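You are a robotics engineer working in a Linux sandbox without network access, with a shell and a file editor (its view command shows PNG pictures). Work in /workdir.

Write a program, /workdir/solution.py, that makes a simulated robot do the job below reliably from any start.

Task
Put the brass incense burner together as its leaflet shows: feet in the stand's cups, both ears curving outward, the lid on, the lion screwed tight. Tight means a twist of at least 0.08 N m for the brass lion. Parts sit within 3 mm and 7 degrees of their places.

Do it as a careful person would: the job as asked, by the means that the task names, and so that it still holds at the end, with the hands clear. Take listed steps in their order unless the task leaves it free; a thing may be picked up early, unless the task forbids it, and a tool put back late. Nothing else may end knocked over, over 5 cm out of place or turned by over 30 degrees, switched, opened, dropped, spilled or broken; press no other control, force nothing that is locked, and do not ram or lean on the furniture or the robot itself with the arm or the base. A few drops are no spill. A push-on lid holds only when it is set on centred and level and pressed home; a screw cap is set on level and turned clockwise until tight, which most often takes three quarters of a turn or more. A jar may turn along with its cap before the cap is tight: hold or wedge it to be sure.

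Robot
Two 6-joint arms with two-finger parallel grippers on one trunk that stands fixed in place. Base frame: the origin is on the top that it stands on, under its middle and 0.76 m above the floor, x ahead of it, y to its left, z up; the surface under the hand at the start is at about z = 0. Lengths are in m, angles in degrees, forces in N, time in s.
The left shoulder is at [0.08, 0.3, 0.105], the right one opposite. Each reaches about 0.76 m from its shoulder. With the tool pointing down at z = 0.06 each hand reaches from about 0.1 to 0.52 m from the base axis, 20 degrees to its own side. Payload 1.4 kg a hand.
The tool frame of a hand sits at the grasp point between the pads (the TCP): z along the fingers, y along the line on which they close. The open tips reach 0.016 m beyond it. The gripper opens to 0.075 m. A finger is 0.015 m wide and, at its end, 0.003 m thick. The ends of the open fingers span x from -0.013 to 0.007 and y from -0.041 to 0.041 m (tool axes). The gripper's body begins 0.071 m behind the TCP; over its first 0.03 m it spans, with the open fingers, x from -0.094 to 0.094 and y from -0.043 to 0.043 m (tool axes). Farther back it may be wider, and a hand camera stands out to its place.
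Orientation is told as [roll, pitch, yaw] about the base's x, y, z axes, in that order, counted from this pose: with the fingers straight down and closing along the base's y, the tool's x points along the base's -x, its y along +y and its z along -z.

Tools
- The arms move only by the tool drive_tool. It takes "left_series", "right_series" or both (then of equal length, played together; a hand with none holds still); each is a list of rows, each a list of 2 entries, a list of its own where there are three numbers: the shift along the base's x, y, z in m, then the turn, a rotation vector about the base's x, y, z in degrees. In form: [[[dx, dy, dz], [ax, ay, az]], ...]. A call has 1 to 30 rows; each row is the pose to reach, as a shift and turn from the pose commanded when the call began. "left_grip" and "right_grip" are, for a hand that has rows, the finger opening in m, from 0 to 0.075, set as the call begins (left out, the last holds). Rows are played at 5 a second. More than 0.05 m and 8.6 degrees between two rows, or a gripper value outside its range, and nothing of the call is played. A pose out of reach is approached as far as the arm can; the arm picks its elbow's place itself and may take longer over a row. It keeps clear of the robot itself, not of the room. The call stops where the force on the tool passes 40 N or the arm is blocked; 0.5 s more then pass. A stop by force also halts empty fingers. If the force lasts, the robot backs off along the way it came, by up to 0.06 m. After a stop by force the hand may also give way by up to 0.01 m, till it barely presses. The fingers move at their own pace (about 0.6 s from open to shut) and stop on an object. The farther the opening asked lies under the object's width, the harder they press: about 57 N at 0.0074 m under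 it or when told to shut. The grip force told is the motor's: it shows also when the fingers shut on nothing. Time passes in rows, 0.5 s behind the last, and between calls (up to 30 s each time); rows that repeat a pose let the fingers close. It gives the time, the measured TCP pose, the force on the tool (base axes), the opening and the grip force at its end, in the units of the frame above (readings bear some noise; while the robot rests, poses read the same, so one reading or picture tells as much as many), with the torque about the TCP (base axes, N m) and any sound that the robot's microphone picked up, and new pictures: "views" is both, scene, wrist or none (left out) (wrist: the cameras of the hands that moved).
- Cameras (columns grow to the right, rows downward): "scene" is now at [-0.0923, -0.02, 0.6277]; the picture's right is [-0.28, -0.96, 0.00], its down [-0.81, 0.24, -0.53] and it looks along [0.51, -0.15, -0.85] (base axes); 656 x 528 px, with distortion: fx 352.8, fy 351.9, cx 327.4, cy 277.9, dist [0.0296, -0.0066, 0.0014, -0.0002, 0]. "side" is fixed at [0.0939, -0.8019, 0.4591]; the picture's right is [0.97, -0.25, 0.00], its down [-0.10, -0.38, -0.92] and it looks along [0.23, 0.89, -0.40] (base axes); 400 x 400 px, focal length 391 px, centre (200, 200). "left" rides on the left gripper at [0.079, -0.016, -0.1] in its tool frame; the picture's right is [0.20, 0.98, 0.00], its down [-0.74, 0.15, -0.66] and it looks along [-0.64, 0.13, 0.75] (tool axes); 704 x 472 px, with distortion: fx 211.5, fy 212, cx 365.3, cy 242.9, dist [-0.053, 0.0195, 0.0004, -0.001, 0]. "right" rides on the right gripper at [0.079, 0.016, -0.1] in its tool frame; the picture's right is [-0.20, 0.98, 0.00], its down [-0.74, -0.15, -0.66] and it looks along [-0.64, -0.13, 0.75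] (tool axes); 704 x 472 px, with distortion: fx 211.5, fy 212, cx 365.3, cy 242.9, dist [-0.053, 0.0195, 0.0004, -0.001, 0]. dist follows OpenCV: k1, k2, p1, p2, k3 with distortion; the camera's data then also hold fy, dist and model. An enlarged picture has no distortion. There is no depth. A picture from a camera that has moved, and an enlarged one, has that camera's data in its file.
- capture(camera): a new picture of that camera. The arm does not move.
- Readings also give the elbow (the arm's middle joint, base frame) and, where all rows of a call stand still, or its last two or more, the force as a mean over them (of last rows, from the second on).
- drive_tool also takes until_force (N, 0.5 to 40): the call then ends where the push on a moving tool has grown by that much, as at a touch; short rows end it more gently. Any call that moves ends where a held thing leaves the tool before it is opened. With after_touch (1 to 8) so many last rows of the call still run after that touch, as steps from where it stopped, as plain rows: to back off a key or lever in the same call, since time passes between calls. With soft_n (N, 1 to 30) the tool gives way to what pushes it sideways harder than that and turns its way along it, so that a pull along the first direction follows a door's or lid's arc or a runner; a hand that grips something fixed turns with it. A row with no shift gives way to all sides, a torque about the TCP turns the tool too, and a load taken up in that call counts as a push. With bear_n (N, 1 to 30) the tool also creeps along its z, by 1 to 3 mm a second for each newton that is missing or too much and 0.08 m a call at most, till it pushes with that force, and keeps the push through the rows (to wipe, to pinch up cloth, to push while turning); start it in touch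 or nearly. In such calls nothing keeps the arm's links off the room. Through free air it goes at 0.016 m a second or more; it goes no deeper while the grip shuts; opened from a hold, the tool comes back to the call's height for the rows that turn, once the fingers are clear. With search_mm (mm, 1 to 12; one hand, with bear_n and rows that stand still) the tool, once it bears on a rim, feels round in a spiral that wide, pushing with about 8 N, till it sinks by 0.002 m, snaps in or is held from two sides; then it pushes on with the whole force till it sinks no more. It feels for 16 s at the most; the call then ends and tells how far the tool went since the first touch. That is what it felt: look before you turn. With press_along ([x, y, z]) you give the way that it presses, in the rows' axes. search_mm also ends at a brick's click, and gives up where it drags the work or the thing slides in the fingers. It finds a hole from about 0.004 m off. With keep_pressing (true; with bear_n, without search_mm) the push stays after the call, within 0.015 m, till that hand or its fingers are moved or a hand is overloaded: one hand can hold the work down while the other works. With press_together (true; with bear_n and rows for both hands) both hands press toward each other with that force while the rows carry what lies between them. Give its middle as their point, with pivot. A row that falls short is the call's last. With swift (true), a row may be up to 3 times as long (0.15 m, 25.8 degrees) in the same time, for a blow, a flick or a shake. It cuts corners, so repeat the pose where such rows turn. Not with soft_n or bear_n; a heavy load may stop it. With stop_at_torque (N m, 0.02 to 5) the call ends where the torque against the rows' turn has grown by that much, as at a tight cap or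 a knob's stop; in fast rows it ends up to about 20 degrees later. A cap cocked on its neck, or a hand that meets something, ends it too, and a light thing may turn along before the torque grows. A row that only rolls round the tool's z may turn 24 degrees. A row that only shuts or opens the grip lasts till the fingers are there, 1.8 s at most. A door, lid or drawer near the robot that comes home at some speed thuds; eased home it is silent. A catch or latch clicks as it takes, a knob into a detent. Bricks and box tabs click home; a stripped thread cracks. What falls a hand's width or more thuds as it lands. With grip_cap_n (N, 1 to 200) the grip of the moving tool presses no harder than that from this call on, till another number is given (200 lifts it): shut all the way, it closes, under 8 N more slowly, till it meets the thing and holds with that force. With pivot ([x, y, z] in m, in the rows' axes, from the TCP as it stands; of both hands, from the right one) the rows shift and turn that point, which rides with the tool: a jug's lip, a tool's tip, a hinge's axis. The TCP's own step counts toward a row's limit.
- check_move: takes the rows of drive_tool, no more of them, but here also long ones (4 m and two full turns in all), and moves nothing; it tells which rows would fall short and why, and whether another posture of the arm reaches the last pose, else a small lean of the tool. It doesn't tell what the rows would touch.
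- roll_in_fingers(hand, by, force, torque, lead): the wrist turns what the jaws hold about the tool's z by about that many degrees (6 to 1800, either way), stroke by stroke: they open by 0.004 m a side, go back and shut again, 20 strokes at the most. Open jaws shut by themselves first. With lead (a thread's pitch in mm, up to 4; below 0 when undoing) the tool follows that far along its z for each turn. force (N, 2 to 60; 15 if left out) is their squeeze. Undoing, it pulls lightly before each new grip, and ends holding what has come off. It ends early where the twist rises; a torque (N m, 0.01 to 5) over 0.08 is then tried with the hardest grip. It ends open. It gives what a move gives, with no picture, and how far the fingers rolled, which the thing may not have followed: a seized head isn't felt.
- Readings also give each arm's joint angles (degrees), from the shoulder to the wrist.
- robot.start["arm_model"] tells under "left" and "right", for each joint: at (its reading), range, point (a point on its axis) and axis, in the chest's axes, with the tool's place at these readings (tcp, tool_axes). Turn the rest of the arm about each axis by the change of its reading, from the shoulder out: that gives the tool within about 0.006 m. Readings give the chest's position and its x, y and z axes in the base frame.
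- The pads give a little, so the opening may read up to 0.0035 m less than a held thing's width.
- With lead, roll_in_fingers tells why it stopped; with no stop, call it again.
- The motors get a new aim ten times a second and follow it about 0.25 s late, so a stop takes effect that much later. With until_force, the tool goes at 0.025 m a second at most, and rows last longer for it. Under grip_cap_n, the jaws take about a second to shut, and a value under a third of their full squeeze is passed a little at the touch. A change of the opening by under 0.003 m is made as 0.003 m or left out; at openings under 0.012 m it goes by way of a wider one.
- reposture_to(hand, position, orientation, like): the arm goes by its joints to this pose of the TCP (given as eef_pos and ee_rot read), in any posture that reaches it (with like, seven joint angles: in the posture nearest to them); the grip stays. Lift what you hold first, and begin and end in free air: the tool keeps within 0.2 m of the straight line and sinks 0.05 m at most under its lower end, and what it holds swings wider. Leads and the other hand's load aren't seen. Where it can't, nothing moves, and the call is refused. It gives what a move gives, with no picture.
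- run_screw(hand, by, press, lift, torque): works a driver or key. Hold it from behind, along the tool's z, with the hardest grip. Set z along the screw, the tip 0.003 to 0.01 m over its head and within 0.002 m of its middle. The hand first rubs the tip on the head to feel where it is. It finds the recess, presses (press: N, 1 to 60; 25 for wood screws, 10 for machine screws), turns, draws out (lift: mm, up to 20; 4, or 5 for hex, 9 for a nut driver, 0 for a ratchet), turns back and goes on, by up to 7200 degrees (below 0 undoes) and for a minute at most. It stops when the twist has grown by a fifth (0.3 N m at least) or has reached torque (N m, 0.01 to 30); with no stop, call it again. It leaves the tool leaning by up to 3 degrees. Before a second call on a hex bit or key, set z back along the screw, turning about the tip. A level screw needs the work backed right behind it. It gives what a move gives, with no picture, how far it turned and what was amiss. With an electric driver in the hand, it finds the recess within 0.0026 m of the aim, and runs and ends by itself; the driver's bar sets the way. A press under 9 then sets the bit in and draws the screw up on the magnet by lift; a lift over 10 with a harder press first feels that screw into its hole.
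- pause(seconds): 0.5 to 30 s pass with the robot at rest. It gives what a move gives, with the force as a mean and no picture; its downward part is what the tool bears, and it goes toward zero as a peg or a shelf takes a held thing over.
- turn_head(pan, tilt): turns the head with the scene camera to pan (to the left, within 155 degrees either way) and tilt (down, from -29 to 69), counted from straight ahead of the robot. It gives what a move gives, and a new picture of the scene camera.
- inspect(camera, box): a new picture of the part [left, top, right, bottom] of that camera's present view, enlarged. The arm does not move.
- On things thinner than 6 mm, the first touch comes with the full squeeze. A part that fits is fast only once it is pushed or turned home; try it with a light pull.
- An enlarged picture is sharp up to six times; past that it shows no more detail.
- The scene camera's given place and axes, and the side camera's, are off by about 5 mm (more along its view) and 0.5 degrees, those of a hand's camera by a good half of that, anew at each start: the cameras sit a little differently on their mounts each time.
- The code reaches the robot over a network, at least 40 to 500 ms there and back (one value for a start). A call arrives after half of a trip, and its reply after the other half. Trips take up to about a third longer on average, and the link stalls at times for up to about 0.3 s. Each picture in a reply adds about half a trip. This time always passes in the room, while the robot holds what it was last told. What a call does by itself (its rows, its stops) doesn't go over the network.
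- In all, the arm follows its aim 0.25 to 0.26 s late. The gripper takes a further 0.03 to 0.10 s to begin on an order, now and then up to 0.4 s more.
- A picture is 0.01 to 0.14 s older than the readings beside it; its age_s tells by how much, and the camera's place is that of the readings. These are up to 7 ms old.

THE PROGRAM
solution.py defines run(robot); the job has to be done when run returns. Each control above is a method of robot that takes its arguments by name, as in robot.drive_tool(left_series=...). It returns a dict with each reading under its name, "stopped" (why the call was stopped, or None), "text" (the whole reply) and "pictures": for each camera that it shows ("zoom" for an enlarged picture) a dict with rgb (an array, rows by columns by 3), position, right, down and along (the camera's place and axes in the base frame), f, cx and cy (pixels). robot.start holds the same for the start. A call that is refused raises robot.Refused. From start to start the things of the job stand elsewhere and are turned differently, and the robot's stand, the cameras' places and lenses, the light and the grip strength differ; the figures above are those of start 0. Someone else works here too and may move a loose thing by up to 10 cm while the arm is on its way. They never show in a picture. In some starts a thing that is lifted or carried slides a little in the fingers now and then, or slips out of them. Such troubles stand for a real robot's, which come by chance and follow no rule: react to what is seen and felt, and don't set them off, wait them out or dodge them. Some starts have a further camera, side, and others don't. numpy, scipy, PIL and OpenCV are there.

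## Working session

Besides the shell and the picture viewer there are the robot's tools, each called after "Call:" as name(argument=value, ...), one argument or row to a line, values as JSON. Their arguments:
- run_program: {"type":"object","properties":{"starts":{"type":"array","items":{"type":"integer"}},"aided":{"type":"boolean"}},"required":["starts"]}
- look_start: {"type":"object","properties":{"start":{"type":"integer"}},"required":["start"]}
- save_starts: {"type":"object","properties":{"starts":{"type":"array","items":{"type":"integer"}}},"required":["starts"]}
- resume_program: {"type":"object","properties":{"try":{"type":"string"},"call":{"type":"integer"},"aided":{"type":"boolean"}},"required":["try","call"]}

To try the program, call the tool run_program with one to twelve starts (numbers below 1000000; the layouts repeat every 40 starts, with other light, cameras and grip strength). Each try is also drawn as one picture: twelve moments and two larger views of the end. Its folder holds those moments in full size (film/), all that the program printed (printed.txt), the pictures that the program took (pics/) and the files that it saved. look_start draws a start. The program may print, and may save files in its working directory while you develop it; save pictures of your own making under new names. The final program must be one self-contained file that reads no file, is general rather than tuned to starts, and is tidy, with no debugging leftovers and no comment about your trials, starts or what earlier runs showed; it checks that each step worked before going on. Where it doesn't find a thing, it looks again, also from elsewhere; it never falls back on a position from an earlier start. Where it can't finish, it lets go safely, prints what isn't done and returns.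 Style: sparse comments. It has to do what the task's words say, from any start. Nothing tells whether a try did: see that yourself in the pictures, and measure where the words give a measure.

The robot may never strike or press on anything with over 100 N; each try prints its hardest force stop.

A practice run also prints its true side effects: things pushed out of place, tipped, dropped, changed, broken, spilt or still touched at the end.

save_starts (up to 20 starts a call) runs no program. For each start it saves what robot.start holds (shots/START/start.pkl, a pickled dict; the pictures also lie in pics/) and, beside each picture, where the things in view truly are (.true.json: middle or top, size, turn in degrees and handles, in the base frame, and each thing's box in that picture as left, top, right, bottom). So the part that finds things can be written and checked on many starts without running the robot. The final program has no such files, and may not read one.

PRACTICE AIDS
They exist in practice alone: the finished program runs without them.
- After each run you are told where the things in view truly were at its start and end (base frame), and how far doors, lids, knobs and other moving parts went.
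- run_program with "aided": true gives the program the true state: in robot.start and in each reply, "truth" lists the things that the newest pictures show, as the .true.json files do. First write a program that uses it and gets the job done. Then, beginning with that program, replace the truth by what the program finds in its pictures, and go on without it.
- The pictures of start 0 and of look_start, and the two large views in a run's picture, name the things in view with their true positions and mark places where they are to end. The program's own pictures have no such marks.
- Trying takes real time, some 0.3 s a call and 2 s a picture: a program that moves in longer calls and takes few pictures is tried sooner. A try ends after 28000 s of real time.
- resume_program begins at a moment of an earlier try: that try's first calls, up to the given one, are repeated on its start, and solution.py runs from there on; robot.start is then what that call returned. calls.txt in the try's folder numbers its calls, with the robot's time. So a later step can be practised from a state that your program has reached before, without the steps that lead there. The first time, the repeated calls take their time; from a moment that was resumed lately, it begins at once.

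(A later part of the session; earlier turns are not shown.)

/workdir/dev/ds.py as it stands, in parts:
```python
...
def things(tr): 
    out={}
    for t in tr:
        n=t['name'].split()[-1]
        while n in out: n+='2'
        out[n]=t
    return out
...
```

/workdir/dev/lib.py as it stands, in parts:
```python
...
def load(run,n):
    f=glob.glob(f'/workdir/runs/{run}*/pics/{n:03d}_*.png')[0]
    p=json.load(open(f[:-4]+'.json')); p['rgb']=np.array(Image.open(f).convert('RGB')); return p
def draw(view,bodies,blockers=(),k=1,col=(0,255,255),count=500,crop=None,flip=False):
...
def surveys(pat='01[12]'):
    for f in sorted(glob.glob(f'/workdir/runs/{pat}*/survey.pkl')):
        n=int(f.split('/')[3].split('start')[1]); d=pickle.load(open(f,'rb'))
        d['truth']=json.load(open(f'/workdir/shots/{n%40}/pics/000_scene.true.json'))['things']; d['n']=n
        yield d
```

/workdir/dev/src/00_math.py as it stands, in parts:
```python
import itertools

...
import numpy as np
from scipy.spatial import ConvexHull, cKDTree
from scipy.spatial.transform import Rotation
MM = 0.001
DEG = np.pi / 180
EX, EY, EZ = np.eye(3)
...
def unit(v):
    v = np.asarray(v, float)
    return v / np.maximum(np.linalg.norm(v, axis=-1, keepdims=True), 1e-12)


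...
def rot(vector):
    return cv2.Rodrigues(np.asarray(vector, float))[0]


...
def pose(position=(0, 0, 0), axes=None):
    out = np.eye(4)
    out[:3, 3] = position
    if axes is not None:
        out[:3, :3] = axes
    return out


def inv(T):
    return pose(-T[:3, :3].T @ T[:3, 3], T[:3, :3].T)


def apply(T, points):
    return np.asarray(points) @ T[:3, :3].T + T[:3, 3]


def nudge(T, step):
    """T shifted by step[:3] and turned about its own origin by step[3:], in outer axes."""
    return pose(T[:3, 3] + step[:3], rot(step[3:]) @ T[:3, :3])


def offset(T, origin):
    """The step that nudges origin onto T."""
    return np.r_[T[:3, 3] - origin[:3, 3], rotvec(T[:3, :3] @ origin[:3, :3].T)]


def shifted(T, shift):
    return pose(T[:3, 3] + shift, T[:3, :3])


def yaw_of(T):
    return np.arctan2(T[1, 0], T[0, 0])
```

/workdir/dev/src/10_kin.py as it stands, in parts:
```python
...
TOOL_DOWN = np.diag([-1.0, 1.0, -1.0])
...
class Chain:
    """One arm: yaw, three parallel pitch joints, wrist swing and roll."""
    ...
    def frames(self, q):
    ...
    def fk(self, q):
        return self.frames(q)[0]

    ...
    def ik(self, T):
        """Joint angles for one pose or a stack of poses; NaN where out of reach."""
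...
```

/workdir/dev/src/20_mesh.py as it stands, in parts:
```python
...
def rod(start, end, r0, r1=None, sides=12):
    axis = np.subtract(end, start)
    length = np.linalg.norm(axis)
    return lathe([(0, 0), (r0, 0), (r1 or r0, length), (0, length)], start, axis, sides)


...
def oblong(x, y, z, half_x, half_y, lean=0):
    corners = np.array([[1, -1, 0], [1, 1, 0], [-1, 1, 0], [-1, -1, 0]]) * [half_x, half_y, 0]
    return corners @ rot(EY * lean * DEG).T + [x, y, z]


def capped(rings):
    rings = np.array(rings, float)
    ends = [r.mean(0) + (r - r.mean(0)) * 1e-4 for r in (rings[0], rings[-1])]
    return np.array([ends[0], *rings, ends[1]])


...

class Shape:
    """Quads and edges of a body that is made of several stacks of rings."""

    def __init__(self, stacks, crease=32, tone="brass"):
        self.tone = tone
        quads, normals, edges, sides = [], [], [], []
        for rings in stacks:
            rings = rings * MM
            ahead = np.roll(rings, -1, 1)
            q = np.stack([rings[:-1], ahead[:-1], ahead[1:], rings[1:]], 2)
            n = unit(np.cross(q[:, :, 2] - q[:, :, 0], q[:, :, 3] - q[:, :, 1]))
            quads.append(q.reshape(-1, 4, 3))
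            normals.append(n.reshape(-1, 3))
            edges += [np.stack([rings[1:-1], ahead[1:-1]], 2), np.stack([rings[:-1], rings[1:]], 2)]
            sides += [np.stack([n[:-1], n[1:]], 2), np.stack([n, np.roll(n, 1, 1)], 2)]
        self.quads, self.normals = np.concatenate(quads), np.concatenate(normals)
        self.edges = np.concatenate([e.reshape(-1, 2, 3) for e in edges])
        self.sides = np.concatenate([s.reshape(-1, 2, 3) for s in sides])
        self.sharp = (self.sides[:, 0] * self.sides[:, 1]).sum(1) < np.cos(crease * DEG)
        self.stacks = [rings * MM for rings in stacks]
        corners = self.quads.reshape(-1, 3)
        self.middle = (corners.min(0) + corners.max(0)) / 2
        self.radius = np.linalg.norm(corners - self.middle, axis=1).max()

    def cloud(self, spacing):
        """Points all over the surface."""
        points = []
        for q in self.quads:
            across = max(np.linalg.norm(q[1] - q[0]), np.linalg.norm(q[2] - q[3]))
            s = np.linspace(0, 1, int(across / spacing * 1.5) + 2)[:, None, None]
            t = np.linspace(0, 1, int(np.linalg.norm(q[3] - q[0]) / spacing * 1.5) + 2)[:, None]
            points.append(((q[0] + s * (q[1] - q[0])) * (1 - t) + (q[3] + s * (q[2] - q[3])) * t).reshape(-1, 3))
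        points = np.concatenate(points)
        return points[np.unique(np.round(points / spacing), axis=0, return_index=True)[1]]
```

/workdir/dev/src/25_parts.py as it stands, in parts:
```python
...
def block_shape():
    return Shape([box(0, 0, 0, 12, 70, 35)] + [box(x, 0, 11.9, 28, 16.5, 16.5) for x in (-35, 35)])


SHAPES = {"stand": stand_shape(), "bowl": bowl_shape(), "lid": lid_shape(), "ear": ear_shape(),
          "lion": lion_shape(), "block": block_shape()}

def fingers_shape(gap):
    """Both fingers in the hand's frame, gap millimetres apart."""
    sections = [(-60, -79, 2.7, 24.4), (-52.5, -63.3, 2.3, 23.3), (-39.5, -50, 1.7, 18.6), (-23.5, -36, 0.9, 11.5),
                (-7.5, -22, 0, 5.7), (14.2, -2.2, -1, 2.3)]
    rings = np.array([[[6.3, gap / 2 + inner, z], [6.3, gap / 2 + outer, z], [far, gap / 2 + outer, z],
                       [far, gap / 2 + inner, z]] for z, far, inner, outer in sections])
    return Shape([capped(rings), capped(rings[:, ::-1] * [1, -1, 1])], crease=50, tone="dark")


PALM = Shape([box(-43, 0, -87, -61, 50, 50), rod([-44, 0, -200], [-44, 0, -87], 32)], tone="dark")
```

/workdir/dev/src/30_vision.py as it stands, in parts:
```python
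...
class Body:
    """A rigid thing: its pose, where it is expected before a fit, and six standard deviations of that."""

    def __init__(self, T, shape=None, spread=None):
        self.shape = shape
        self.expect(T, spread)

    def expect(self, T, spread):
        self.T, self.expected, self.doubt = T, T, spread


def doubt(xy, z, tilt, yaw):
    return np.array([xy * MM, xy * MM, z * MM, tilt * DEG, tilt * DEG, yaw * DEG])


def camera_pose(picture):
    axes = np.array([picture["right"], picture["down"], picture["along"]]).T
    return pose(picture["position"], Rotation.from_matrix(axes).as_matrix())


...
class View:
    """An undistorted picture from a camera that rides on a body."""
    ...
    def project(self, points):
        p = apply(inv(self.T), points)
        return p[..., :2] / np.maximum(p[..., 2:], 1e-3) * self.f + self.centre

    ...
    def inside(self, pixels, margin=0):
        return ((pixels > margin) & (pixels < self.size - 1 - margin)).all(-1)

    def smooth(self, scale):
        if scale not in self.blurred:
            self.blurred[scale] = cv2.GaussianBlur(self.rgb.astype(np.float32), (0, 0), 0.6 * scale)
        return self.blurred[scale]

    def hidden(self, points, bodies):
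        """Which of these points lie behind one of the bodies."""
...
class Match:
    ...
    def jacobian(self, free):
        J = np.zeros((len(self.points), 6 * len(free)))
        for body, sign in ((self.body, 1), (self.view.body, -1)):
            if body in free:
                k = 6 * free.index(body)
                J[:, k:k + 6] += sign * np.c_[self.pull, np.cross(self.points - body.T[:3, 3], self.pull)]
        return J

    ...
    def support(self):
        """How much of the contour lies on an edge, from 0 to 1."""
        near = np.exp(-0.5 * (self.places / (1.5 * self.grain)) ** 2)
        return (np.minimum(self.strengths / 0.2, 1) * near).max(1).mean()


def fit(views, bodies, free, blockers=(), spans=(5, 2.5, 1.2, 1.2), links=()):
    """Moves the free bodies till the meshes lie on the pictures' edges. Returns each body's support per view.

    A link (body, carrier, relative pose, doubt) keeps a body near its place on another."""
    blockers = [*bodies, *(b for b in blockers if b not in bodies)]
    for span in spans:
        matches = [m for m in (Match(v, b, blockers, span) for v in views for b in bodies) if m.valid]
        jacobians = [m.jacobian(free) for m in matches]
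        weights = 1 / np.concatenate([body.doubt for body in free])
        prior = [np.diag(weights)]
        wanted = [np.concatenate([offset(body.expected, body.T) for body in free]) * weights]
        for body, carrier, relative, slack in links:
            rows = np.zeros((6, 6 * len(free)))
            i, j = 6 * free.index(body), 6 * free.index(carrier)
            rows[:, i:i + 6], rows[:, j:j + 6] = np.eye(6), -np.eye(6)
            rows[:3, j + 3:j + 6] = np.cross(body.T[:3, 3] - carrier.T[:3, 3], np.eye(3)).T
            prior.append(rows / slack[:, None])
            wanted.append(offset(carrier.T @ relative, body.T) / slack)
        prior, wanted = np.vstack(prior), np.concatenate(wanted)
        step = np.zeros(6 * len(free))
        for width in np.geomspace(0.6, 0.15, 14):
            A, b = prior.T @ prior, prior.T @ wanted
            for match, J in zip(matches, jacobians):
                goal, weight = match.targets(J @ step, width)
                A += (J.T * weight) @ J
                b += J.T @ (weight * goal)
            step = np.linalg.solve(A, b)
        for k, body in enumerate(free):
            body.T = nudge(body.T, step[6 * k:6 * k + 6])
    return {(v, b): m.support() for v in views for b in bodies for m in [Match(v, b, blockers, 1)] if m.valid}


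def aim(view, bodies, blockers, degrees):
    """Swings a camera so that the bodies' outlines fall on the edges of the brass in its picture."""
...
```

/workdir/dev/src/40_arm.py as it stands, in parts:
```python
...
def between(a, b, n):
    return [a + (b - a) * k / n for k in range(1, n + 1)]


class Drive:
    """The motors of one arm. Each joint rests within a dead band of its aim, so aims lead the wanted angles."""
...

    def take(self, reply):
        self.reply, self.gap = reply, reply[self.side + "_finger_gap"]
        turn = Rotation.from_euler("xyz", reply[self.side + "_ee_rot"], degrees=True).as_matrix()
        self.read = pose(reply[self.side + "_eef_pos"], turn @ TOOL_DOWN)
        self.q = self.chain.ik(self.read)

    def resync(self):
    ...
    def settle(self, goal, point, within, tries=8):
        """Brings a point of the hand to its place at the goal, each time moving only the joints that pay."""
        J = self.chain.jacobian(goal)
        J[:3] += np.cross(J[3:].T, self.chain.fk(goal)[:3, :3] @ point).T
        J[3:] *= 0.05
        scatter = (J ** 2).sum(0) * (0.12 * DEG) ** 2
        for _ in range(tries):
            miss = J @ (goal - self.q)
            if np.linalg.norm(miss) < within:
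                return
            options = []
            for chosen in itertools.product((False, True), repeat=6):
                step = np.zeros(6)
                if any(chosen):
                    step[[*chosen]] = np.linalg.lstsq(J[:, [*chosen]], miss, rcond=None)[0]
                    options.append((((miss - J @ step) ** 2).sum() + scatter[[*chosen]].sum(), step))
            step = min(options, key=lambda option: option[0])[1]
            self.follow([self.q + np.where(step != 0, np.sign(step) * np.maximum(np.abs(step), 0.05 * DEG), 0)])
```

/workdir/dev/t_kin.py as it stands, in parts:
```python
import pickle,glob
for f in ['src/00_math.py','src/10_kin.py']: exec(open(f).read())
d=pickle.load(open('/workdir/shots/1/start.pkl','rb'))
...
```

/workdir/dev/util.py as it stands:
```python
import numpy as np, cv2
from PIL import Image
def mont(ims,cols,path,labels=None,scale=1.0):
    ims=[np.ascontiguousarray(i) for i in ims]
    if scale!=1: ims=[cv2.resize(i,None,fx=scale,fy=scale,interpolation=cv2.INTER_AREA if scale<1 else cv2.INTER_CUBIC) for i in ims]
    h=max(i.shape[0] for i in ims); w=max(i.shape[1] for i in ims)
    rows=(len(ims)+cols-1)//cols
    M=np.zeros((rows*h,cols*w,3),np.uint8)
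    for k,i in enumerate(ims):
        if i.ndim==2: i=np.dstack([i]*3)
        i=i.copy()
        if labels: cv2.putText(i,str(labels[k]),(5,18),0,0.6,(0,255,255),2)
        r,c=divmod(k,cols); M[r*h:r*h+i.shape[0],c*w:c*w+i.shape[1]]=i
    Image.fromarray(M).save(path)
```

View /workdir/dev/m0.png

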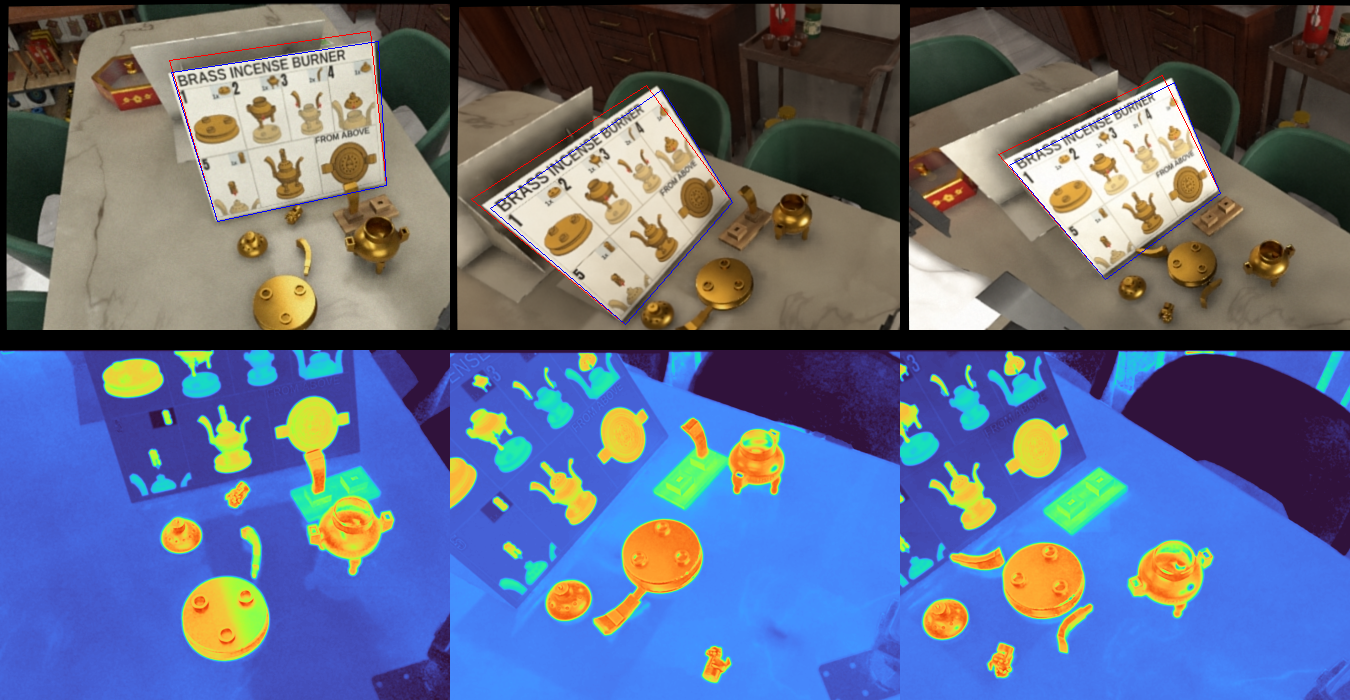

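```bash
cd /workdir/dev; python3 - <<'E'
s=open('src/20_mesh.py').read()
s=s.replace('''def __init__(self, stacks, crease=32, tone="brass"):
        self.tone = tone
''','''def __init__(self, stacks, crease=32, tone="brass", spacing=2):
        self.tone, self.spacing = tone, spacing * MM
''')
s=s.replace('''    def cloud(self, spacing):
        """Points all over the surface."""
        points = []
        for q in self.quads:
            across = max(np.linalg.norm(q[1] - q[0]), np.linalg.norm(q[2] - q[3]))
            s = np.linspace(0, 1, int(across / spacing * 1.5) + 2)[:, None, None]
            t = np.linspace(0, 1, int(np.linalg.norm(q[3] - q[0]) / spacing * 1.5) + 2)[:, None]
''','''    @functools.cached_property
    def cloud(self):
        """Points all over the surface."""
        points = []
        for q in self.quads:
            lengths = np.linalg.norm(q - np.roll(q, -1, 0), axis=1) / self.spacing * 1.5
            s = np.linspace(0, 1, int(lengths[::2].max()) + 2)[:, None, None]
            t = np.linspace(0, 1, int(lengths[1::2].max()) + 2)[:, None]
''')
s=s.replace('''        points = np.concatenate(points)
        return points[np.unique(np.round(points / spacing), axis=0, return_index=True)[1]]
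''','''        return thinned(np.concatenate(points), self.spacing)

    @functools.cached_property
    def tree(self):
        return cKDTree(self.cloud)

    @functools.cached_property
    def hull(self):
        return self.cloud[ConvexHull(self.cloud).vertices]
''')
s=s.replace('''class Shape:''','''def thinned(points, spacing):
    return points[np.unique(np.round(points / spacing), axis=0, return_index=True)[1]]


class Shape:''')
s=s.replace("        self.stacks = [rings * MM for rings in stacks]\n","")
open('src/20_mesh.py','w').write(s)
s=open('src/00_math.py').read()
open('src/00_math.py','w').write(s.replace("import itertools","import functools\nimport itertools"))
s=open('src/25_parts.py').read()
s=s.replace('''for x in (-35, 35)])
''','''for x in (-35, 35)],
                 tone="wood", spacing=2.5)


def leaflet_shape():
    """Origin in the middle of its front edge. The room behind it counts as part of it."""
    return Shape([capped([oblong(0, 225, 0, 210, 225), oblong(0, 293, 265, 210, 157)])], spacing=8)
''').replace('''"block": block_shape()}''','''"block": block_shape(), "leaflet": leaflet_shape()}

# Which of its own directions points down when a part rests on the table, the usual ways first.
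UPRIGHT = (0, 0, -1)
RESTS = {"stand": [UPRIGHT], "bowl": [UPRIGHT], "block": [UPRIGHT], "lid": [UPRIGHT, (0.81, 0, 0.59)],
         "ear": [(-0.03, 1, -0.09), (-0.03, -1, -0.09), (0.93, 0, -0.38), (-0.92, 0, 0.38)],
         "lion": [UPRIGHT, (1, 0, 0.1), (-1, 0, 0.1), (0.92, 0.38, 0.07), (-0.92, 0.38, 0.07), (0, -0.97, -0.25)]}


def resting(kind, down, xy=(0, 0), yaw=0):
    """The pose of a part that rests on the table with its middle over xy."""
    shape, down = SHAPES[kind], unit(down)
    axes = rot(EZ * yaw) @ rot(unit(np.cross(down, -EZ)) * np.arccos(-down[2]))
    return pose([*(xy - (axes @ shape.middle)[:2]), -(shape.hull @ axes[2]).min()], axes)''')
open('src/25_parts.py','w').write(s)
E
cat > src/37_search.py <<'E'


# ---------------------------------------------------------------- searching the table

def leaflet_in(view):
    """The leaflet's pose: where a band inside its border is brightest against a band outside."""
    along = np.linspace(0.05, 0.95, 10)[:, None]
    board = pose(axes=rot(EX * 63 * DEG))
    best, grid = np.array([0.5, 0, -90 * DEG]), np.array([0.25, 0.4, 75 * DEG])
    for band, counts in ((0.016, (36, 56, 31)), (0.006, (13, 13, 13)), (0.003, (9, 9, 9))):
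        bright = np.log(view.smooth(max(1, round(band * view.f[0] / 1.6))).max(2) + 10)
        rings = []
        for inset in (band, -band):
            corners = np.array([[-1, 0, 0], [1, 0, 0], [1, 1, 0], [-1, 1, 0]]) * [0.21 - inset, 0.297 - 2 * inset, 0]
            ring = np.vstack([a + along * (b - a) for a, b in zip(corners, np.roll(corners, -1, 0))])
            rings.append(apply(board, ring + inset * EY))
        xs, ys, yaws = (c + np.linspace(-g, g, n) for c, g, n in zip(best, grid, counts))
        places = np.array([(x, y, 0) for x in xs for y in ys])[:, None]
        scores = []
        for yaw in yaws:
            inner, outer = (cv2.remap(bright, view.project(places + ring @ rot(EZ * yaw).T).astype(np.float32), None,
                                      cv2.INTER_LINEAR, borderMode=cv2.BORDER_REPLICATE) for ring in rings)
            scores.append(np.clip(inner - outer, -0.3, 0.25).mean(1) + 0.15 * inner.mean(1))
        k, i = np.unravel_index(np.argmax(scores), np.shape(scores))
        best, grid = np.array([*places[i, 0, :2], yaws[k]]), 3 * grid / (np.array(counts) - 1)
    return pose([*best[:2], 0], rot(EZ * best[2]))


class Chart:
    """A picture redrawn on the table's plane, with a map for each material: 1 yes, -1 no, 0 hidden."""

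    STEP, CORNER, SIZE = 0.002, np.array([-0.06, -0.56]), (450, 560)

    def __init__(self, view):
        self.eye = view.T[:3, 3]
        self.places = np.dstack(np.meshgrid(*map(np.arange, self.SIZE))) * self.STEP + self.CORNER
        pixels = view.project(np.dstack([self.places, np.zeros(self.SIZE[::-1])]))
        colour = cv2.remap(view.smooth(2), pixels.astype(np.float32), None, cv2.INTER_LINEAR)
        self.seen = view.inside(pixels, 12) & (colour.max(2) > 8)
        middle = self.seen & (np.linalg.norm(self.places - [0.22, -0.02], axis=2) < 0.18)
        red, green, blue = np.moveaxis(colour / np.median(colour[middle if middle.any() else self.seen], 0), 2, 0)
        yellow, ruddy = (green - blue) / (green + blue + 0.08), (red - green) / (red + green + 0.08)
        brass = np.clip(np.minimum(yellow - 0.19, 2 * ruddy + 0.02) / 0.06, -1, 1)
        wood = np.clip(np.minimum(ruddy - 0.065, yellow) / 0.035, -1, 1) * (brass < 0)
        self.maps = {"brass": brass * self.seen, "wood": wood * self.seen}
        self.bare = self.seen & (np.abs(yellow) < 0.1) & (np.abs(ruddy) < 0.06) & (green > 0.55)

    def cells(self, points):
        """Where the rays through these points meet the table, in cells."""
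        spread = self.eye[2] / np.maximum(self.eye[2] - points[..., 2:], 0.05)
        return (self.eye[:2] + (points[..., :2] - self.eye[:2]) * spread - self.CORNER) / self.STEP

    def outline(self, shape, T):
        """The cells that a body covers, as a padded mask and that mask's corner."""
        cells = np.round(self.cells(apply(T, shape.cloud))).astype(int)
        corner = cells.min(0) - 6
        mask = np.zeros((cells.max(0) + 7 - corner)[::-1], np.uint8)
        mask[tuple((cells - corner).T[::-1])] = 1
        return cv2.morphologyEx(mask, cv2.MORPH_CLOSE, np.ones((3, 3))), corner

    def window(self, values, corner, size):
        warp = np.float32([[1, 0, -corner[0]], [0, 1, -corner[1]]])
        return cv2.warpAffine(values.astype(np.float32), warp, tuple(map(int, size)), flags=cv2.INTER_NEAREST)

    def cover(self, body):
        mask, corner = self.outline(body.shape, body.T)
        covered = self.window(cv2.dilate(mask, np.ones((3, 3))), -corner, self.SIZE) > 0
        for values in self.maps.values():
            values[covered] = 0

    def cover_leaflet(self, leaflet):
        corners = apply(leaflet.T, [[-0.21, 0, 0], [0.21, 0, 0], [0.21, 0.136, 0.265], [-0.21, 0.136, 0.265]])
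        covered = cv2.fillConvexPoly(np.zeros(self.seen.shape, np.uint8), self.cells(corners).astype(np.int32), 1) > 0
        self.bare &= ~covered
        for values in self.maps.values():
            values[covered] = np.minimum(values[covered], 0.1)

    def match(self, shape, T, reach):
        """Slides a body up to reach over the table to where its outline suits the map best: score and pose."""
        mask, corner = self.outline(shape, T)
        rim = cv2.dilate(mask, np.ones((7, 7))) - mask
        template = (0.6 * mask / mask.sum() - 0.4 * rim / rim.sum()).astype(np.float32)
        n = int(reach / self.STEP)
        patch = self.window(self.maps[shape.tone], corner - n, np.array(mask.shape[::-1]) + 2 * n)
        _, score, _, place = cv2.minMaxLoc(cv2.matchTemplate(patch, template, cv2.TM_CCORR))
        shrink = 1 - apply(T, shape.middle)[2] / self.eye[2]
        return score, shifted(T, [*((np.array(place) - n) * self.STEP * shrink), 0])

    def search(self, shape, poses, count):
        """The likeliest poses of a body anywhere on the table, from poses given about the origin."""
        solid = cv2.erode((self.maps[shape.tone] > 0.5).astype(np.uint8), np.ones((3, 3)))
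        seeds = self.places[solid > 0]
        squares, index, sizes = np.unique(seeds // 0.09, axis=0, return_inverse=True, return_counts=True)
        found = []
        for k in np.flatnonzero(sizes >= 6):
            for T in poses:
                shrink = 1 - apply(T, shape.middle)[2] / self.eye[2]
                xy = self.eye[:2] + (seeds[index.ravel() == k].mean(0) - self.eye[:2]) * shrink
                found.append(self.match(shape, shifted(T, [*xy, 0]), 0.055))
        found = sorted(found, key=lambda f: -f[0])[:6 * count]
        found = sorted((self.match(shape, T, 0.008) for _, T in found), key=lambda f: -f[0])
        best = []
        for score, T in found:
            steps = [offset(T, other) for _, other in best]
            if all(np.linalg.norm(s[:3]) > 0.015 or np.linalg.norm(s[3:]) > 22 * DEG for s in steps):
                best.append((score, T))
        return best[:count]
E
cat > t11.py <<'E'
from lib import *
YAWS=dict(stand=[0],lid=[0],bowl=np.arange(0,360,15),block=np.arange(0,180,12),ear=np.arange(0,360,12),lion=np.arange(0,360,20))
def best(v,ch,kind,poses,known,count,extra=()):
    sh=SHAPES[kind]; c=ch.search(sh,poses,count)+list(extra); out=[]
    if kind=='stand': c=[(s,T@pose(axes=rot(EZ*a*DEG))) for s,T in c[:2] for a in range(0,120,12)]
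    for s,T in c:
        up=T[2,2]>.9999
        b=Body(T,sh,doubt(5,1.5,.3 if up else 4,8 if kind!='lid' else .1)); r=fit([v],[b],[b],known,spans=(5,2.5,1.2)); sup=r.get((v,b),0)
        s2=ch.match(sh,b.T,0)[0]
        out.append((sup+s2,sup,s2,b))
    out.sort(key=lambda o:-o[0]); return out
ims=[]
for d in surveys():
    t0=time.time()
    cam=Body(camera_pose(d['full']),None,doubt(.1,8,.6,.01)); v=View(d['mosaic'],cam)
    tr={}
    for t in d['truth']: tr.setdefault('leaflet' if t['name']=='burner leaflet' else t['name'].split()[-1] if 'leaflet' not in t['name'] and 'sweets' not in t['name'] else 'x',[]).append(t)
    lf=Body(leaflet_in(View(d['full'],cam)),SHAPES['leaflet']); t=tr['leaflet'][0]
    line='%2d leaf %s %.0f|'%(d['n'],((apply(lf.T,[0,.0965,0])-t['centre'])[:2]/MM).round(),yaw_of(lf.T)/DEG-t['yaw'])
    ch=Chart(v); ch.cover_leaflet(lf); known=[]
    for kind in('stand','bowl','lid','block','ear','ear','lion'):
        poses=[resting(kind,dn,yaw=a*DEG) for dn in RESTS[kind][:1 if kind=='lid' else 3] for a in YAWS[kind]]
        extra=[(0,blk.T@pose([x,0,.028],rot(EZ*a*DEG))) for x in(-.035,.035) for a in(90,-90)] if kind=='ear' else []
        o=best(v,ch,kind,poses,known,dict(ear=6,lion=6).get(kind,3),extra); b=o[0][3]; known.append(b)
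        if kind=='block': blk=b
        else: ch.cover(b)
        if kind=='lid': fit([v],known,known+[cam],spans=(3,1.5,1.2)); ch=Chart(v); ch.cover_leaflet(lf); [ch.cover(k) for k in known]
        e=min(np.linalg.norm(apply(b.T,b.shape.middle)-t['centre']) for t in tr[kind])
        line+=' %s %.2f %.2f (%.2f) %2.0f|'%(kind[:2],o[0][1],o[0][2],next((x[0] for x in o[1:] if np.linalg.norm(offset(x[3].T,b.T)/U)>12),0),e/MM)
    print(line,'%.0fs'%(time.time()-t0),flush=True)
    ims.append(draw(v,known,crop=20))
pickle.dump(ims,open('ims.pkl','wb'))
E
python3 t11.py
```

```text
 0 leaf [9. 6.] 1| st 0.73 0.95 (1.45)  4| bo 0.68 0.89 (1.41)  6| li 0.84 0.88 (0.43)  7| bl 0.59 0.58 (0.67)  9| ea 0.69 0.70 (1.34)  7| ea 0.75 0.59 (0.97)  9| li 0.55 0.76 (1.21)  6| 6s
 1 leaf [ 5. -1.] 0| st 0.75 0.95 (1.51)  9| bo 0.70 0.88 (1.39)  8| li 0.80 0.90 (0.60)  5| bl 0.68 0.73 (0.75)  6| ea 0.81 0.76 (1.52)  6| ea 0.82 0.70 (1.02)  6| li 0.57 0.76 (1.13)  9| 5s
10 leaf [-7. -4.] 1| st 0.68 0.94 (1.45)  9| bo 0.67 0.88 (1.41)  7| li 0.75 0.88 (0.50)  2| bl 0.58 0.62 (0.58)  3| ea 0.83 0.78 (1.58)  3| ea 0.78 0.80 (1.08)  3| li 0.74 0.78 (1.11)  3| 5s
13 leaf [10.  8.] 1| st 0.75 0.93 (1.44) 12| bo 0.70 0.88 (1.44) 12| li 0.82 0.88 (0.50) 10| bl 0.68 0.73 (0.66) 14| ea 0.84 0.81 (1.39) 14| ea 0.72 0.67 (1.10) 10| li 0.77 0.76 (1.13) 11| 5s
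18 leaf [23. 19.] -1| st 0.76 0.94 (1.46)  8| bo 0.68 0.91 (1.41)  9| li 0.82 0.91 (0.58)  8| bl 0.75 0.67 (0.00) 11| ea 0.84 0.78 (1.13) 11| ea 0.91 0.23 (1.13) 12| li 0.66 0.77 (1.13)  9| 3s
20 leaf [-4. 17.] 1| st 0.74 0.94 (1.45) 15| bo 0.66 0.86 (1.25) 17| li 0.83 0.88 (0.41) 12| bl 0.67 0.79 (0.69) 14| ea 0.81 0.80 (1.57) 12| ea 0.79 0.78 (1.02) 12| li 0.77 0.77 (1.15) 11| 4s
22 leaf [10. -1.] -1| st 0.75 0.96 (1.49)  8| bo 0.71 0.88 (1.42)  7| li 0.85 0.89 (0.50)  7| bl 0.69 0.72 (0.73)  9| ea 0.84 0.76 (1.29) 10| ea 0.43 0.85 (1.09) 11| li 0.76 0.77 (1.09)  6| 5s
23 leaf [11. -4.] 0| st 0.73 0.96 (1.46)  8| bo 0.63 0.90 (1.38) 10| li 0.86 0.89 (0.52)  8| bl 0.62 0.66 (0.68) 11| ea 0.84 0.78 (1.24) 12| ea 0.70 0.54 (1.10) 11| li 0.71 0.72 (1.09)  9| 5s
28 leaf [12. 10.] -0| st 0.75 0.93 (1.45)  8| bo 0.68 0.88 (1.46)  7| li 0.85 0.89 (0.49)  7| bl 0.79 0.74 (0.84)  9| ea 0.77 0.85 (1.43)  7| ea 0.73 0.70 (0.73)  6| li 0.70 0.79 (1.19)  5| 5s
 4 leaf [10.  4.] 0| st 0.78 0.95 (1.51)  3| bo 0.75 0.87 (1.40)  2| li 0.86 0.87 (0.62)  2| bl 0.72 0.79 (0.00)  6| ea 0.84 0.83 (1.61)  2| ea 0.82 0.78 (1.10)  7| li 0.69 0.84 (1.32)  5| 5s
 8 leaf [17. 12.] -0| st 0.71 0.95 (1.45)  7| bo 0.70 0.87 (1.28)  5| li 0.89 0.88 (0.58)  6| bl 0.59 0.71 (0.66)  5| ea 0.82 0.82 (1.59)  5| ea 0.79 0.80 (1.09)  5| li 0.72 0.69 (1.07)  3| 4s
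```

```bash
cd /workdir/dev; python3 - <<'E'
from lib import *
ims=pickle.load(open('ims.pkl','rb'))
mont([ims[4],ims[6]],2,'m0.png',scale=1.2)
E
```

```text
(no output)
```

View /workdir/dev/m0.png

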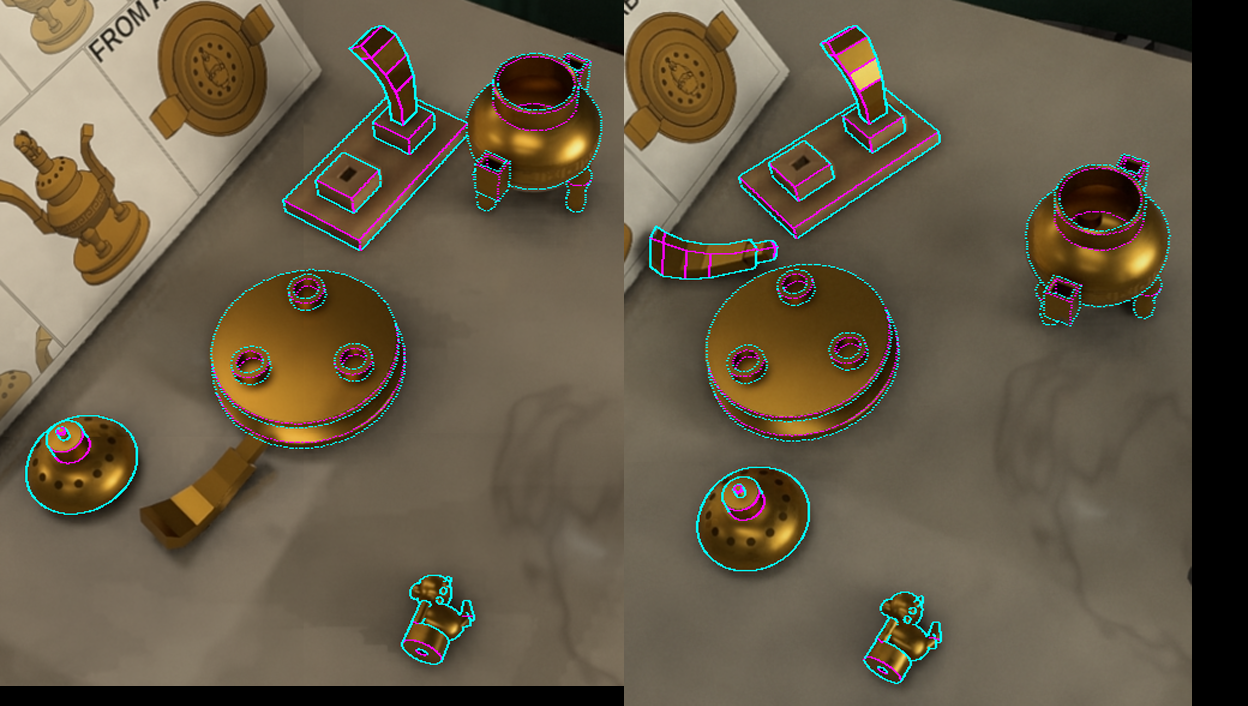

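```bash
cd /workdir/dev; python3 - <<'E'
s=open('src/30_vision.py').read()
s=s.replace('''    """A rigid thing: its pose, where it is expected before a fit, and six standard deviations of that."""
''','''    """A rigid thing: its pose, where it is expected before a fit, and the covariance of that."""
''')
s=s.replace("    return np.array([xy * MM, xy * MM, z * MM, tilt * DEG, tilt * DEG, yaw * DEG])",
"    return np.diag([xy * MM, xy * MM, z * MM, tilt * DEG, tilt * DEG, yaw * DEG]) ** 2")
a=s.index("        weights = 1 / np.concatenate("); b=s.index("        step = np.zeros(6 * len(free))")
s=s[:a]+'''        firm = block_diag(*(np.linalg.inv(body.doubt) for body in free))
        wanted = firm @ np.concatenate([offset(body.expected, body.T) for body in free])
        for body, carrier, relative, slack in links:
            rows = np.zeros((6, 6 * len(free)))
            i, j = 6 * free.index(body), 6 * free.index(carrier)
            rows[:, i:i + 6], rows[:, j:j + 6] = np.eye(6), -lever(body.T[:3, 3] - carrier.T[:3, 3])
            weighted = rows.T @ np.linalg.inv(slack)
            firm, wanted = firm + weighted @ rows, wanted + weighted @ offset(carrier.T @ relative, body.T)
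'''+s[b:]
s=s.replace("A, b = prior.T @ prior, prior.T @ wanted","A, b = firm.copy(), wanted.copy()")
s=s.replace('''            body.T = nudge(body.T, step[6 * k:6 * k + 6])
    return''','''            body.T = nudge(body.T, step[6 * k:6 * k + 6])
    left = np.linalg.inv(firm + 0.3 * (A - firm))
    for k, body in enumerate(free):
        body.doubt_left = left[6 * k:6 * k + 6, 6 * k:6 * k + 6]
    return''')
s=s.replace('''        return (np.minimum(self.strengths / 0.2, 1) * near).max(1).mean()
''','''        return (np.minimum(self.strengths / 0.2, 1) * near).max(1).sum() / (len(near) + 8)
''')
open('src/30_vision.py','w').write(s)
s=open('src/00_math.py').read()
s=s.replace("from scipy.spatial import","from scipy.linalg import block_diag\nfrom scipy.spatial import")
s=s.replace('''def shifted(''','''def lever(arm):
    """Turns a step about one origin into the same step about an origin that lies arm from it."""
    return np.block([[np.eye(3), np.cross(np.eye(3), arm).T], [np.zeros((3, 3)), np.eye(3)]])


def shifted(''')
open('src/00_math.py','w').write(s)
s=open('src/40_arm.py').read()
s=s.replace('''        J = self.chain.jacobian(goal)
        J[:3] += np.cross(J[3:].T, self.chain.fk(goal)[:3, :3] @ point).T
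''','''        J = lever(self.chain.fk(goal)[:3, :3] @ point) @ self.chain.jacobian(goal)
''')
open('src/40_arm.py','w').write(s)
s=open('src/25_parts.py').read()
s=s.replace("crease=50, tone=\"dark\")\n\n\nPALM","crease=50, tone=\"dark\", spacing=4)\n\n\nPALM")
open('src/25_parts.py','w').write(s)
E
cat > src/45_hand.py <<'E'


# ---------------------------------------------------------------- where a hand truly is

FINGERS = np.vstack([fingers_shape(0).cloud, [[x * MM, y * MM, 0.016] for x in (-2, 2, 6) for y in (-2, 2)]])
FINGER_SIDES = np.sign(FINGERS[:, 1:2] + 1e-9) * EY
BALLS = np.array([[x, y, -74, 19] for x in (-81, -56, -31, -6) for y in (-48, -24, 0, 24, 48)]
                 + [[-44, 0, z, 37] for z in (-105, -135, -166)]
                 + [[10, 3, -108, 13], [35, 7, -108, 13], [58, 11, -108, 13], [83, 16, -106, 24]]) * MM


def heading_pose(position, heading, tilt):
    return pose(position, rot(EZ * heading) @ rot(-EY * tilt) @ TOOL_DOWN)


class Arm(Drive):
    """An arm with a running estimate of how its hand lies off the motors' readings."""

    def __init__(self, robot, side):
        super().__init__(robot, side)
        self.outward = np.sign(self.chain.base[1])
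        self.balls = BALLS * [1, -self.outward, 1, 1]
        self.held, self.hold, self.calibrated = None, None, False
        self.errors = np.zeros(self.effects(self.q).shape[1])
        self.unknown = np.eye(len(self.errors))
        self.last_seen = self.q
        picture = robot.start["pictures"][side]
        start = Drive.pose_in(robot.start, side)
        self.hand = Body(start)
        self.camera = View(picture, self.hand, inv(start) @ camera_pose(picture))

    def effects(self, q):
        """How each unknown moves the hand: drift, joint zeros, gear ratios, bending, the base, the camera's mount."""
        tool, points, axes = self.chain.frames(q)
        J, wrist = self.chain.jacobian(q), apply(tool, self.chain.wrist)
        weights = [((points[1] + points[2]) / 2, 13), ((points[2] + points[3]) / 2, 10), ((points[3] + wrist) / 2, 4.5),
                   (wrist, 4), (wrist + 0.07 * tool[:3, 2], 7.5)]
        load = np.array([sum(np.cross(at - points[j], -weight * EZ) @ axes[j] for at, weight in weights[max(j - 1, 0):])
                         for j in range(6)])
        mount = block_diag(tool[:3, :3] * 0.5 * MM, tool[:3, :3] * 0.4 * DEG)
        return np.hstack([J * np.array([0.1, 0.12, 0.12, 0.25, 0.45, 0.45]) * DEG, J * 1.8 * DEG,
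                          J * (q - np.radians([0, 0, 100, 50, 90, 0])) * 0.012,
                          J * load * np.array([0, 0.3, 0.3, 1.2, 2.5, 2.5]) * DEG,
                          lever(tool[:3, 3] - self.chain.base) @ np.sqrt(doubt(7, 3, 1.2, 0.7)), mount])

    def fading(self, q):
        fade = np.ones(len(self.errors))
        fade[:6] = np.exp(-np.abs(q - self.last_seen).sum() / (50 * DEG))
        return fade

    def true(self, q):
        return nudge(self.chain.fk(q), self.effects(q) @ (self.fading(q) * self.errors))

    def joints_for(self, T):
        """The readings at which the hand truly has this pose; NaN where there are none."""
        q = self.chain.ik(T)
        for _ in range(3):
            if np.isnan(q).any():
                break
            q = self.chain.ik(self.chain.fk(q) @ inv(self.true(q)) @ T)
        return q

    def expect(self):
        """Sets the hand's body to where the readings put it."""
        fade, X = self.fading(self.q), self.effects(self.q)
        self.errors, self.last_seen = self.errors * fade, self.q
        self.unknown = self.unknown * np.outer(fade, fade) + np.diag(1 - fade ** 2)
        self.hand.expect(self.true(self.q), X @ self.unknown @ X.T + doubt(0.3, 0.3, 0.1, 0.1))
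        if self.held:
            self.held.T = self.hand.T @ self.hold

    def learn(self):
        """Takes in where the last fit has found the hand."""
        gain = self.unknown @ self.effects(self.q).T @ np.linalg.inv(self.hand.doubt)
        self.errors = self.errors + gain @ offset(self.hand.T, self.hand.expected)
        self.unknown = self.unknown - gain @ (self.hand.doubt - self.hand.doubt_left) @ gain.T

    def screens(self):
        """The bodies of the arm that may hide things."""
        points = self.chain.frames(self.q)[1] / MM
        wrist = apply(self.hand.T, self.chain.wrist) / MM
        links = Shape([rod(a, b, 42, sides=8) for a, b in zip(points[1:4], [*points[2:4], wrist])])
        return [Rider(self.hand, fingers_shape(self.gap / MM + 1.5)), Rider(self.hand, PALM), Body(np.eye(4), links)]

    def bulk(self, q, hand, gap):
        """Centres and radii of balls that stand for fingers and gripper, and for the links."""
        fingers = np.c_[apply(hand, FINGERS + FINGER_SIDES * gap / 2), np.zeros(len(FINGERS))]
        joints = [*self.chain.frames(q)[1][1:4], apply(hand, self.chain.wrist)]
        links = [p for a, b, n in zip(joints, joints[1:], (6, 6, 2)) for p in between(a, b, n)][2:]
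        return (np.vstack([fingers, np.c_[apply(hand, self.balls[:, :3]), self.balls[:, 3]]]),
                np.c_[links, np.full(len(links), 0.05)])

    def strain(self, q):
        """How awkward postures are; infinite for those that are out of bounds."""
        room = self.chain.room(q) / DEG
        q = np.nan_to_num(q) / DEG
        inward = q[..., 0] * self.outward * -self.chain.sign[0]
        allowed = (room > 3) & (inward < 88) & (inward > -60) & (q[..., 1] > -36) & (q[..., 2] > 22)
        return np.where(allowed, 3 / np.maximum(room, 3) + ((q[..., 4] - 90) / 75) ** 4 + (q[..., 5] / 115) ** 4
                        + np.maximum(45 - q[..., 2], 0) / 25 + np.maximum(-15 - q[..., 1], 0) / 20, np.inf)

    def eased(self, T):
        """Joints for a pose, or for the nearest one tipped outward that the wrist allows."""
        across = unit(np.cross(T[:3, 3] - self.chain.base, EZ))
        for tip in range(0, 70, 3):
            q = self.joints_for(nudge(T, np.r_[0, 0, 0, across * tip * DEG]))
            if np.isfinite(self.strain(q)):
                return q
        return np.full(6, np.nan)

    def tucked(self, heading, radius=0.25, height=0.28, tilt=45):
        place = self.chain.base[:2] + radius * np.array([np.cos(heading), np.sin(heading)])
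        return self.chain.ik(heading_pose([*place, height], heading, tilt * DEG))

    @property
    def parking(self):
        return self.tucked(self.outward * 50 * DEG, 0.2, 0.25, 35)

    def bearing(self, point):
        return np.arctan2(point[1] - self.chain.base[1], point[0] - self.chain.base[0])
E
python3 - <<'E'
s=open('/workdir/dev/src/40_arm.py').read()
s=s.replace('''    def take(self, reply):
        self.reply, self.gap = reply, reply[self.side + "_finger_gap"]
        turn = Rotation.from_euler("xyz", reply[self.side + "_ee_rot"], degrees=True).as_matrix()
        self.read = pose(reply[self.side + "_eef_pos"], turn @ TOOL_DOWN)
        self.q = self.chain.ik(self.read)
''','''    @staticmethod
    def pose_in(reply, side):
        turn = Rotation.from_euler("xyz", reply[side + "_ee_rot"], degrees=True).as_matrix()
        return pose(reply[side + "_eef_pos"], turn @ TOOL_DOWN)

    def take(self, reply):
        self.reply, self.gap = reply, reply[self.side + "_finger_gap"]
        self.q = self.chain.ik(self.pose_in(reply, self.side))
''')
open('/workdir/dev/src/40_arm.py','w').write(s)
s=open('/workdir/dev/src/30_vision.py').read()
s=s.replace('''def doubt(''','''class Rider:
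    """A shape that goes wherever a body goes."""

    def __init__(self, body, shape):
        self.body, self.shape = body, shape

    @property
    def T(self):
        return self.body.T


def doubt(''')
open('/workdir/dev/src/30_vision.py','w').write(s)
E
python3 - <<'E'
import sys; sys.path.insert(0,'/workdir/dev')
from lib import *
st=pickle.load(open('/workdir/shots/0/start.pkl','rb'))
for h in('left','right'):
    c=Chain(st['arm_model'][h],np.array(st['chest position'])); print(c.sign,c.limits.T/DEG,c.base,abs(c.upper),abs(c.fore),c.neck,np.angle(c.fore/c.upper)/DEG)
for r in(.2,.3,.4,.5,.55,.6):
    T=pose([.06+r,-.3,.02],rot(-EY*20*DEG)@TOOL_DOWN); print(r,c.ik(T)/DEG)
E
```

```text
[-1.  1.  1.  1. -1. -1.] [[-148.  -88.    2.  -88.    2. -118.]
 [ 173.  118.  175.   88.  178.  118.]] [0.06 0.3  0.06] 0.2640648970870354 0.2522358001498844 0.0740241091010631 76.2619048975696
[1. 1. 1. 1. 1. 1.] [[-148.  -88.    2.  -88.    2. -118.]
 [ 173.  118.  175.   88.  178.  118.]] [ 0.06 -0.3   0.06] 0.26400759290595 0.25223296760891023 0.07397547577475799 76.22247584241258
0.2 [ -0.04 -21.46 146.11  35.35  89.99  -0.04]
0.3 [ -0.03   2.42 126.7   30.89  89.99  -0.02]
0.4 [ -0.02  22.85 101.21  35.94  89.99  -0.02]
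0.5 [-0.02 45.57 64.79 49.63 89.99 -0.01]
0.55 [-0.01 66.38 25.94 67.68 90.   -0.01]
0.6 [-0.01 36.79   nan   nan 90.   -0.01]
```

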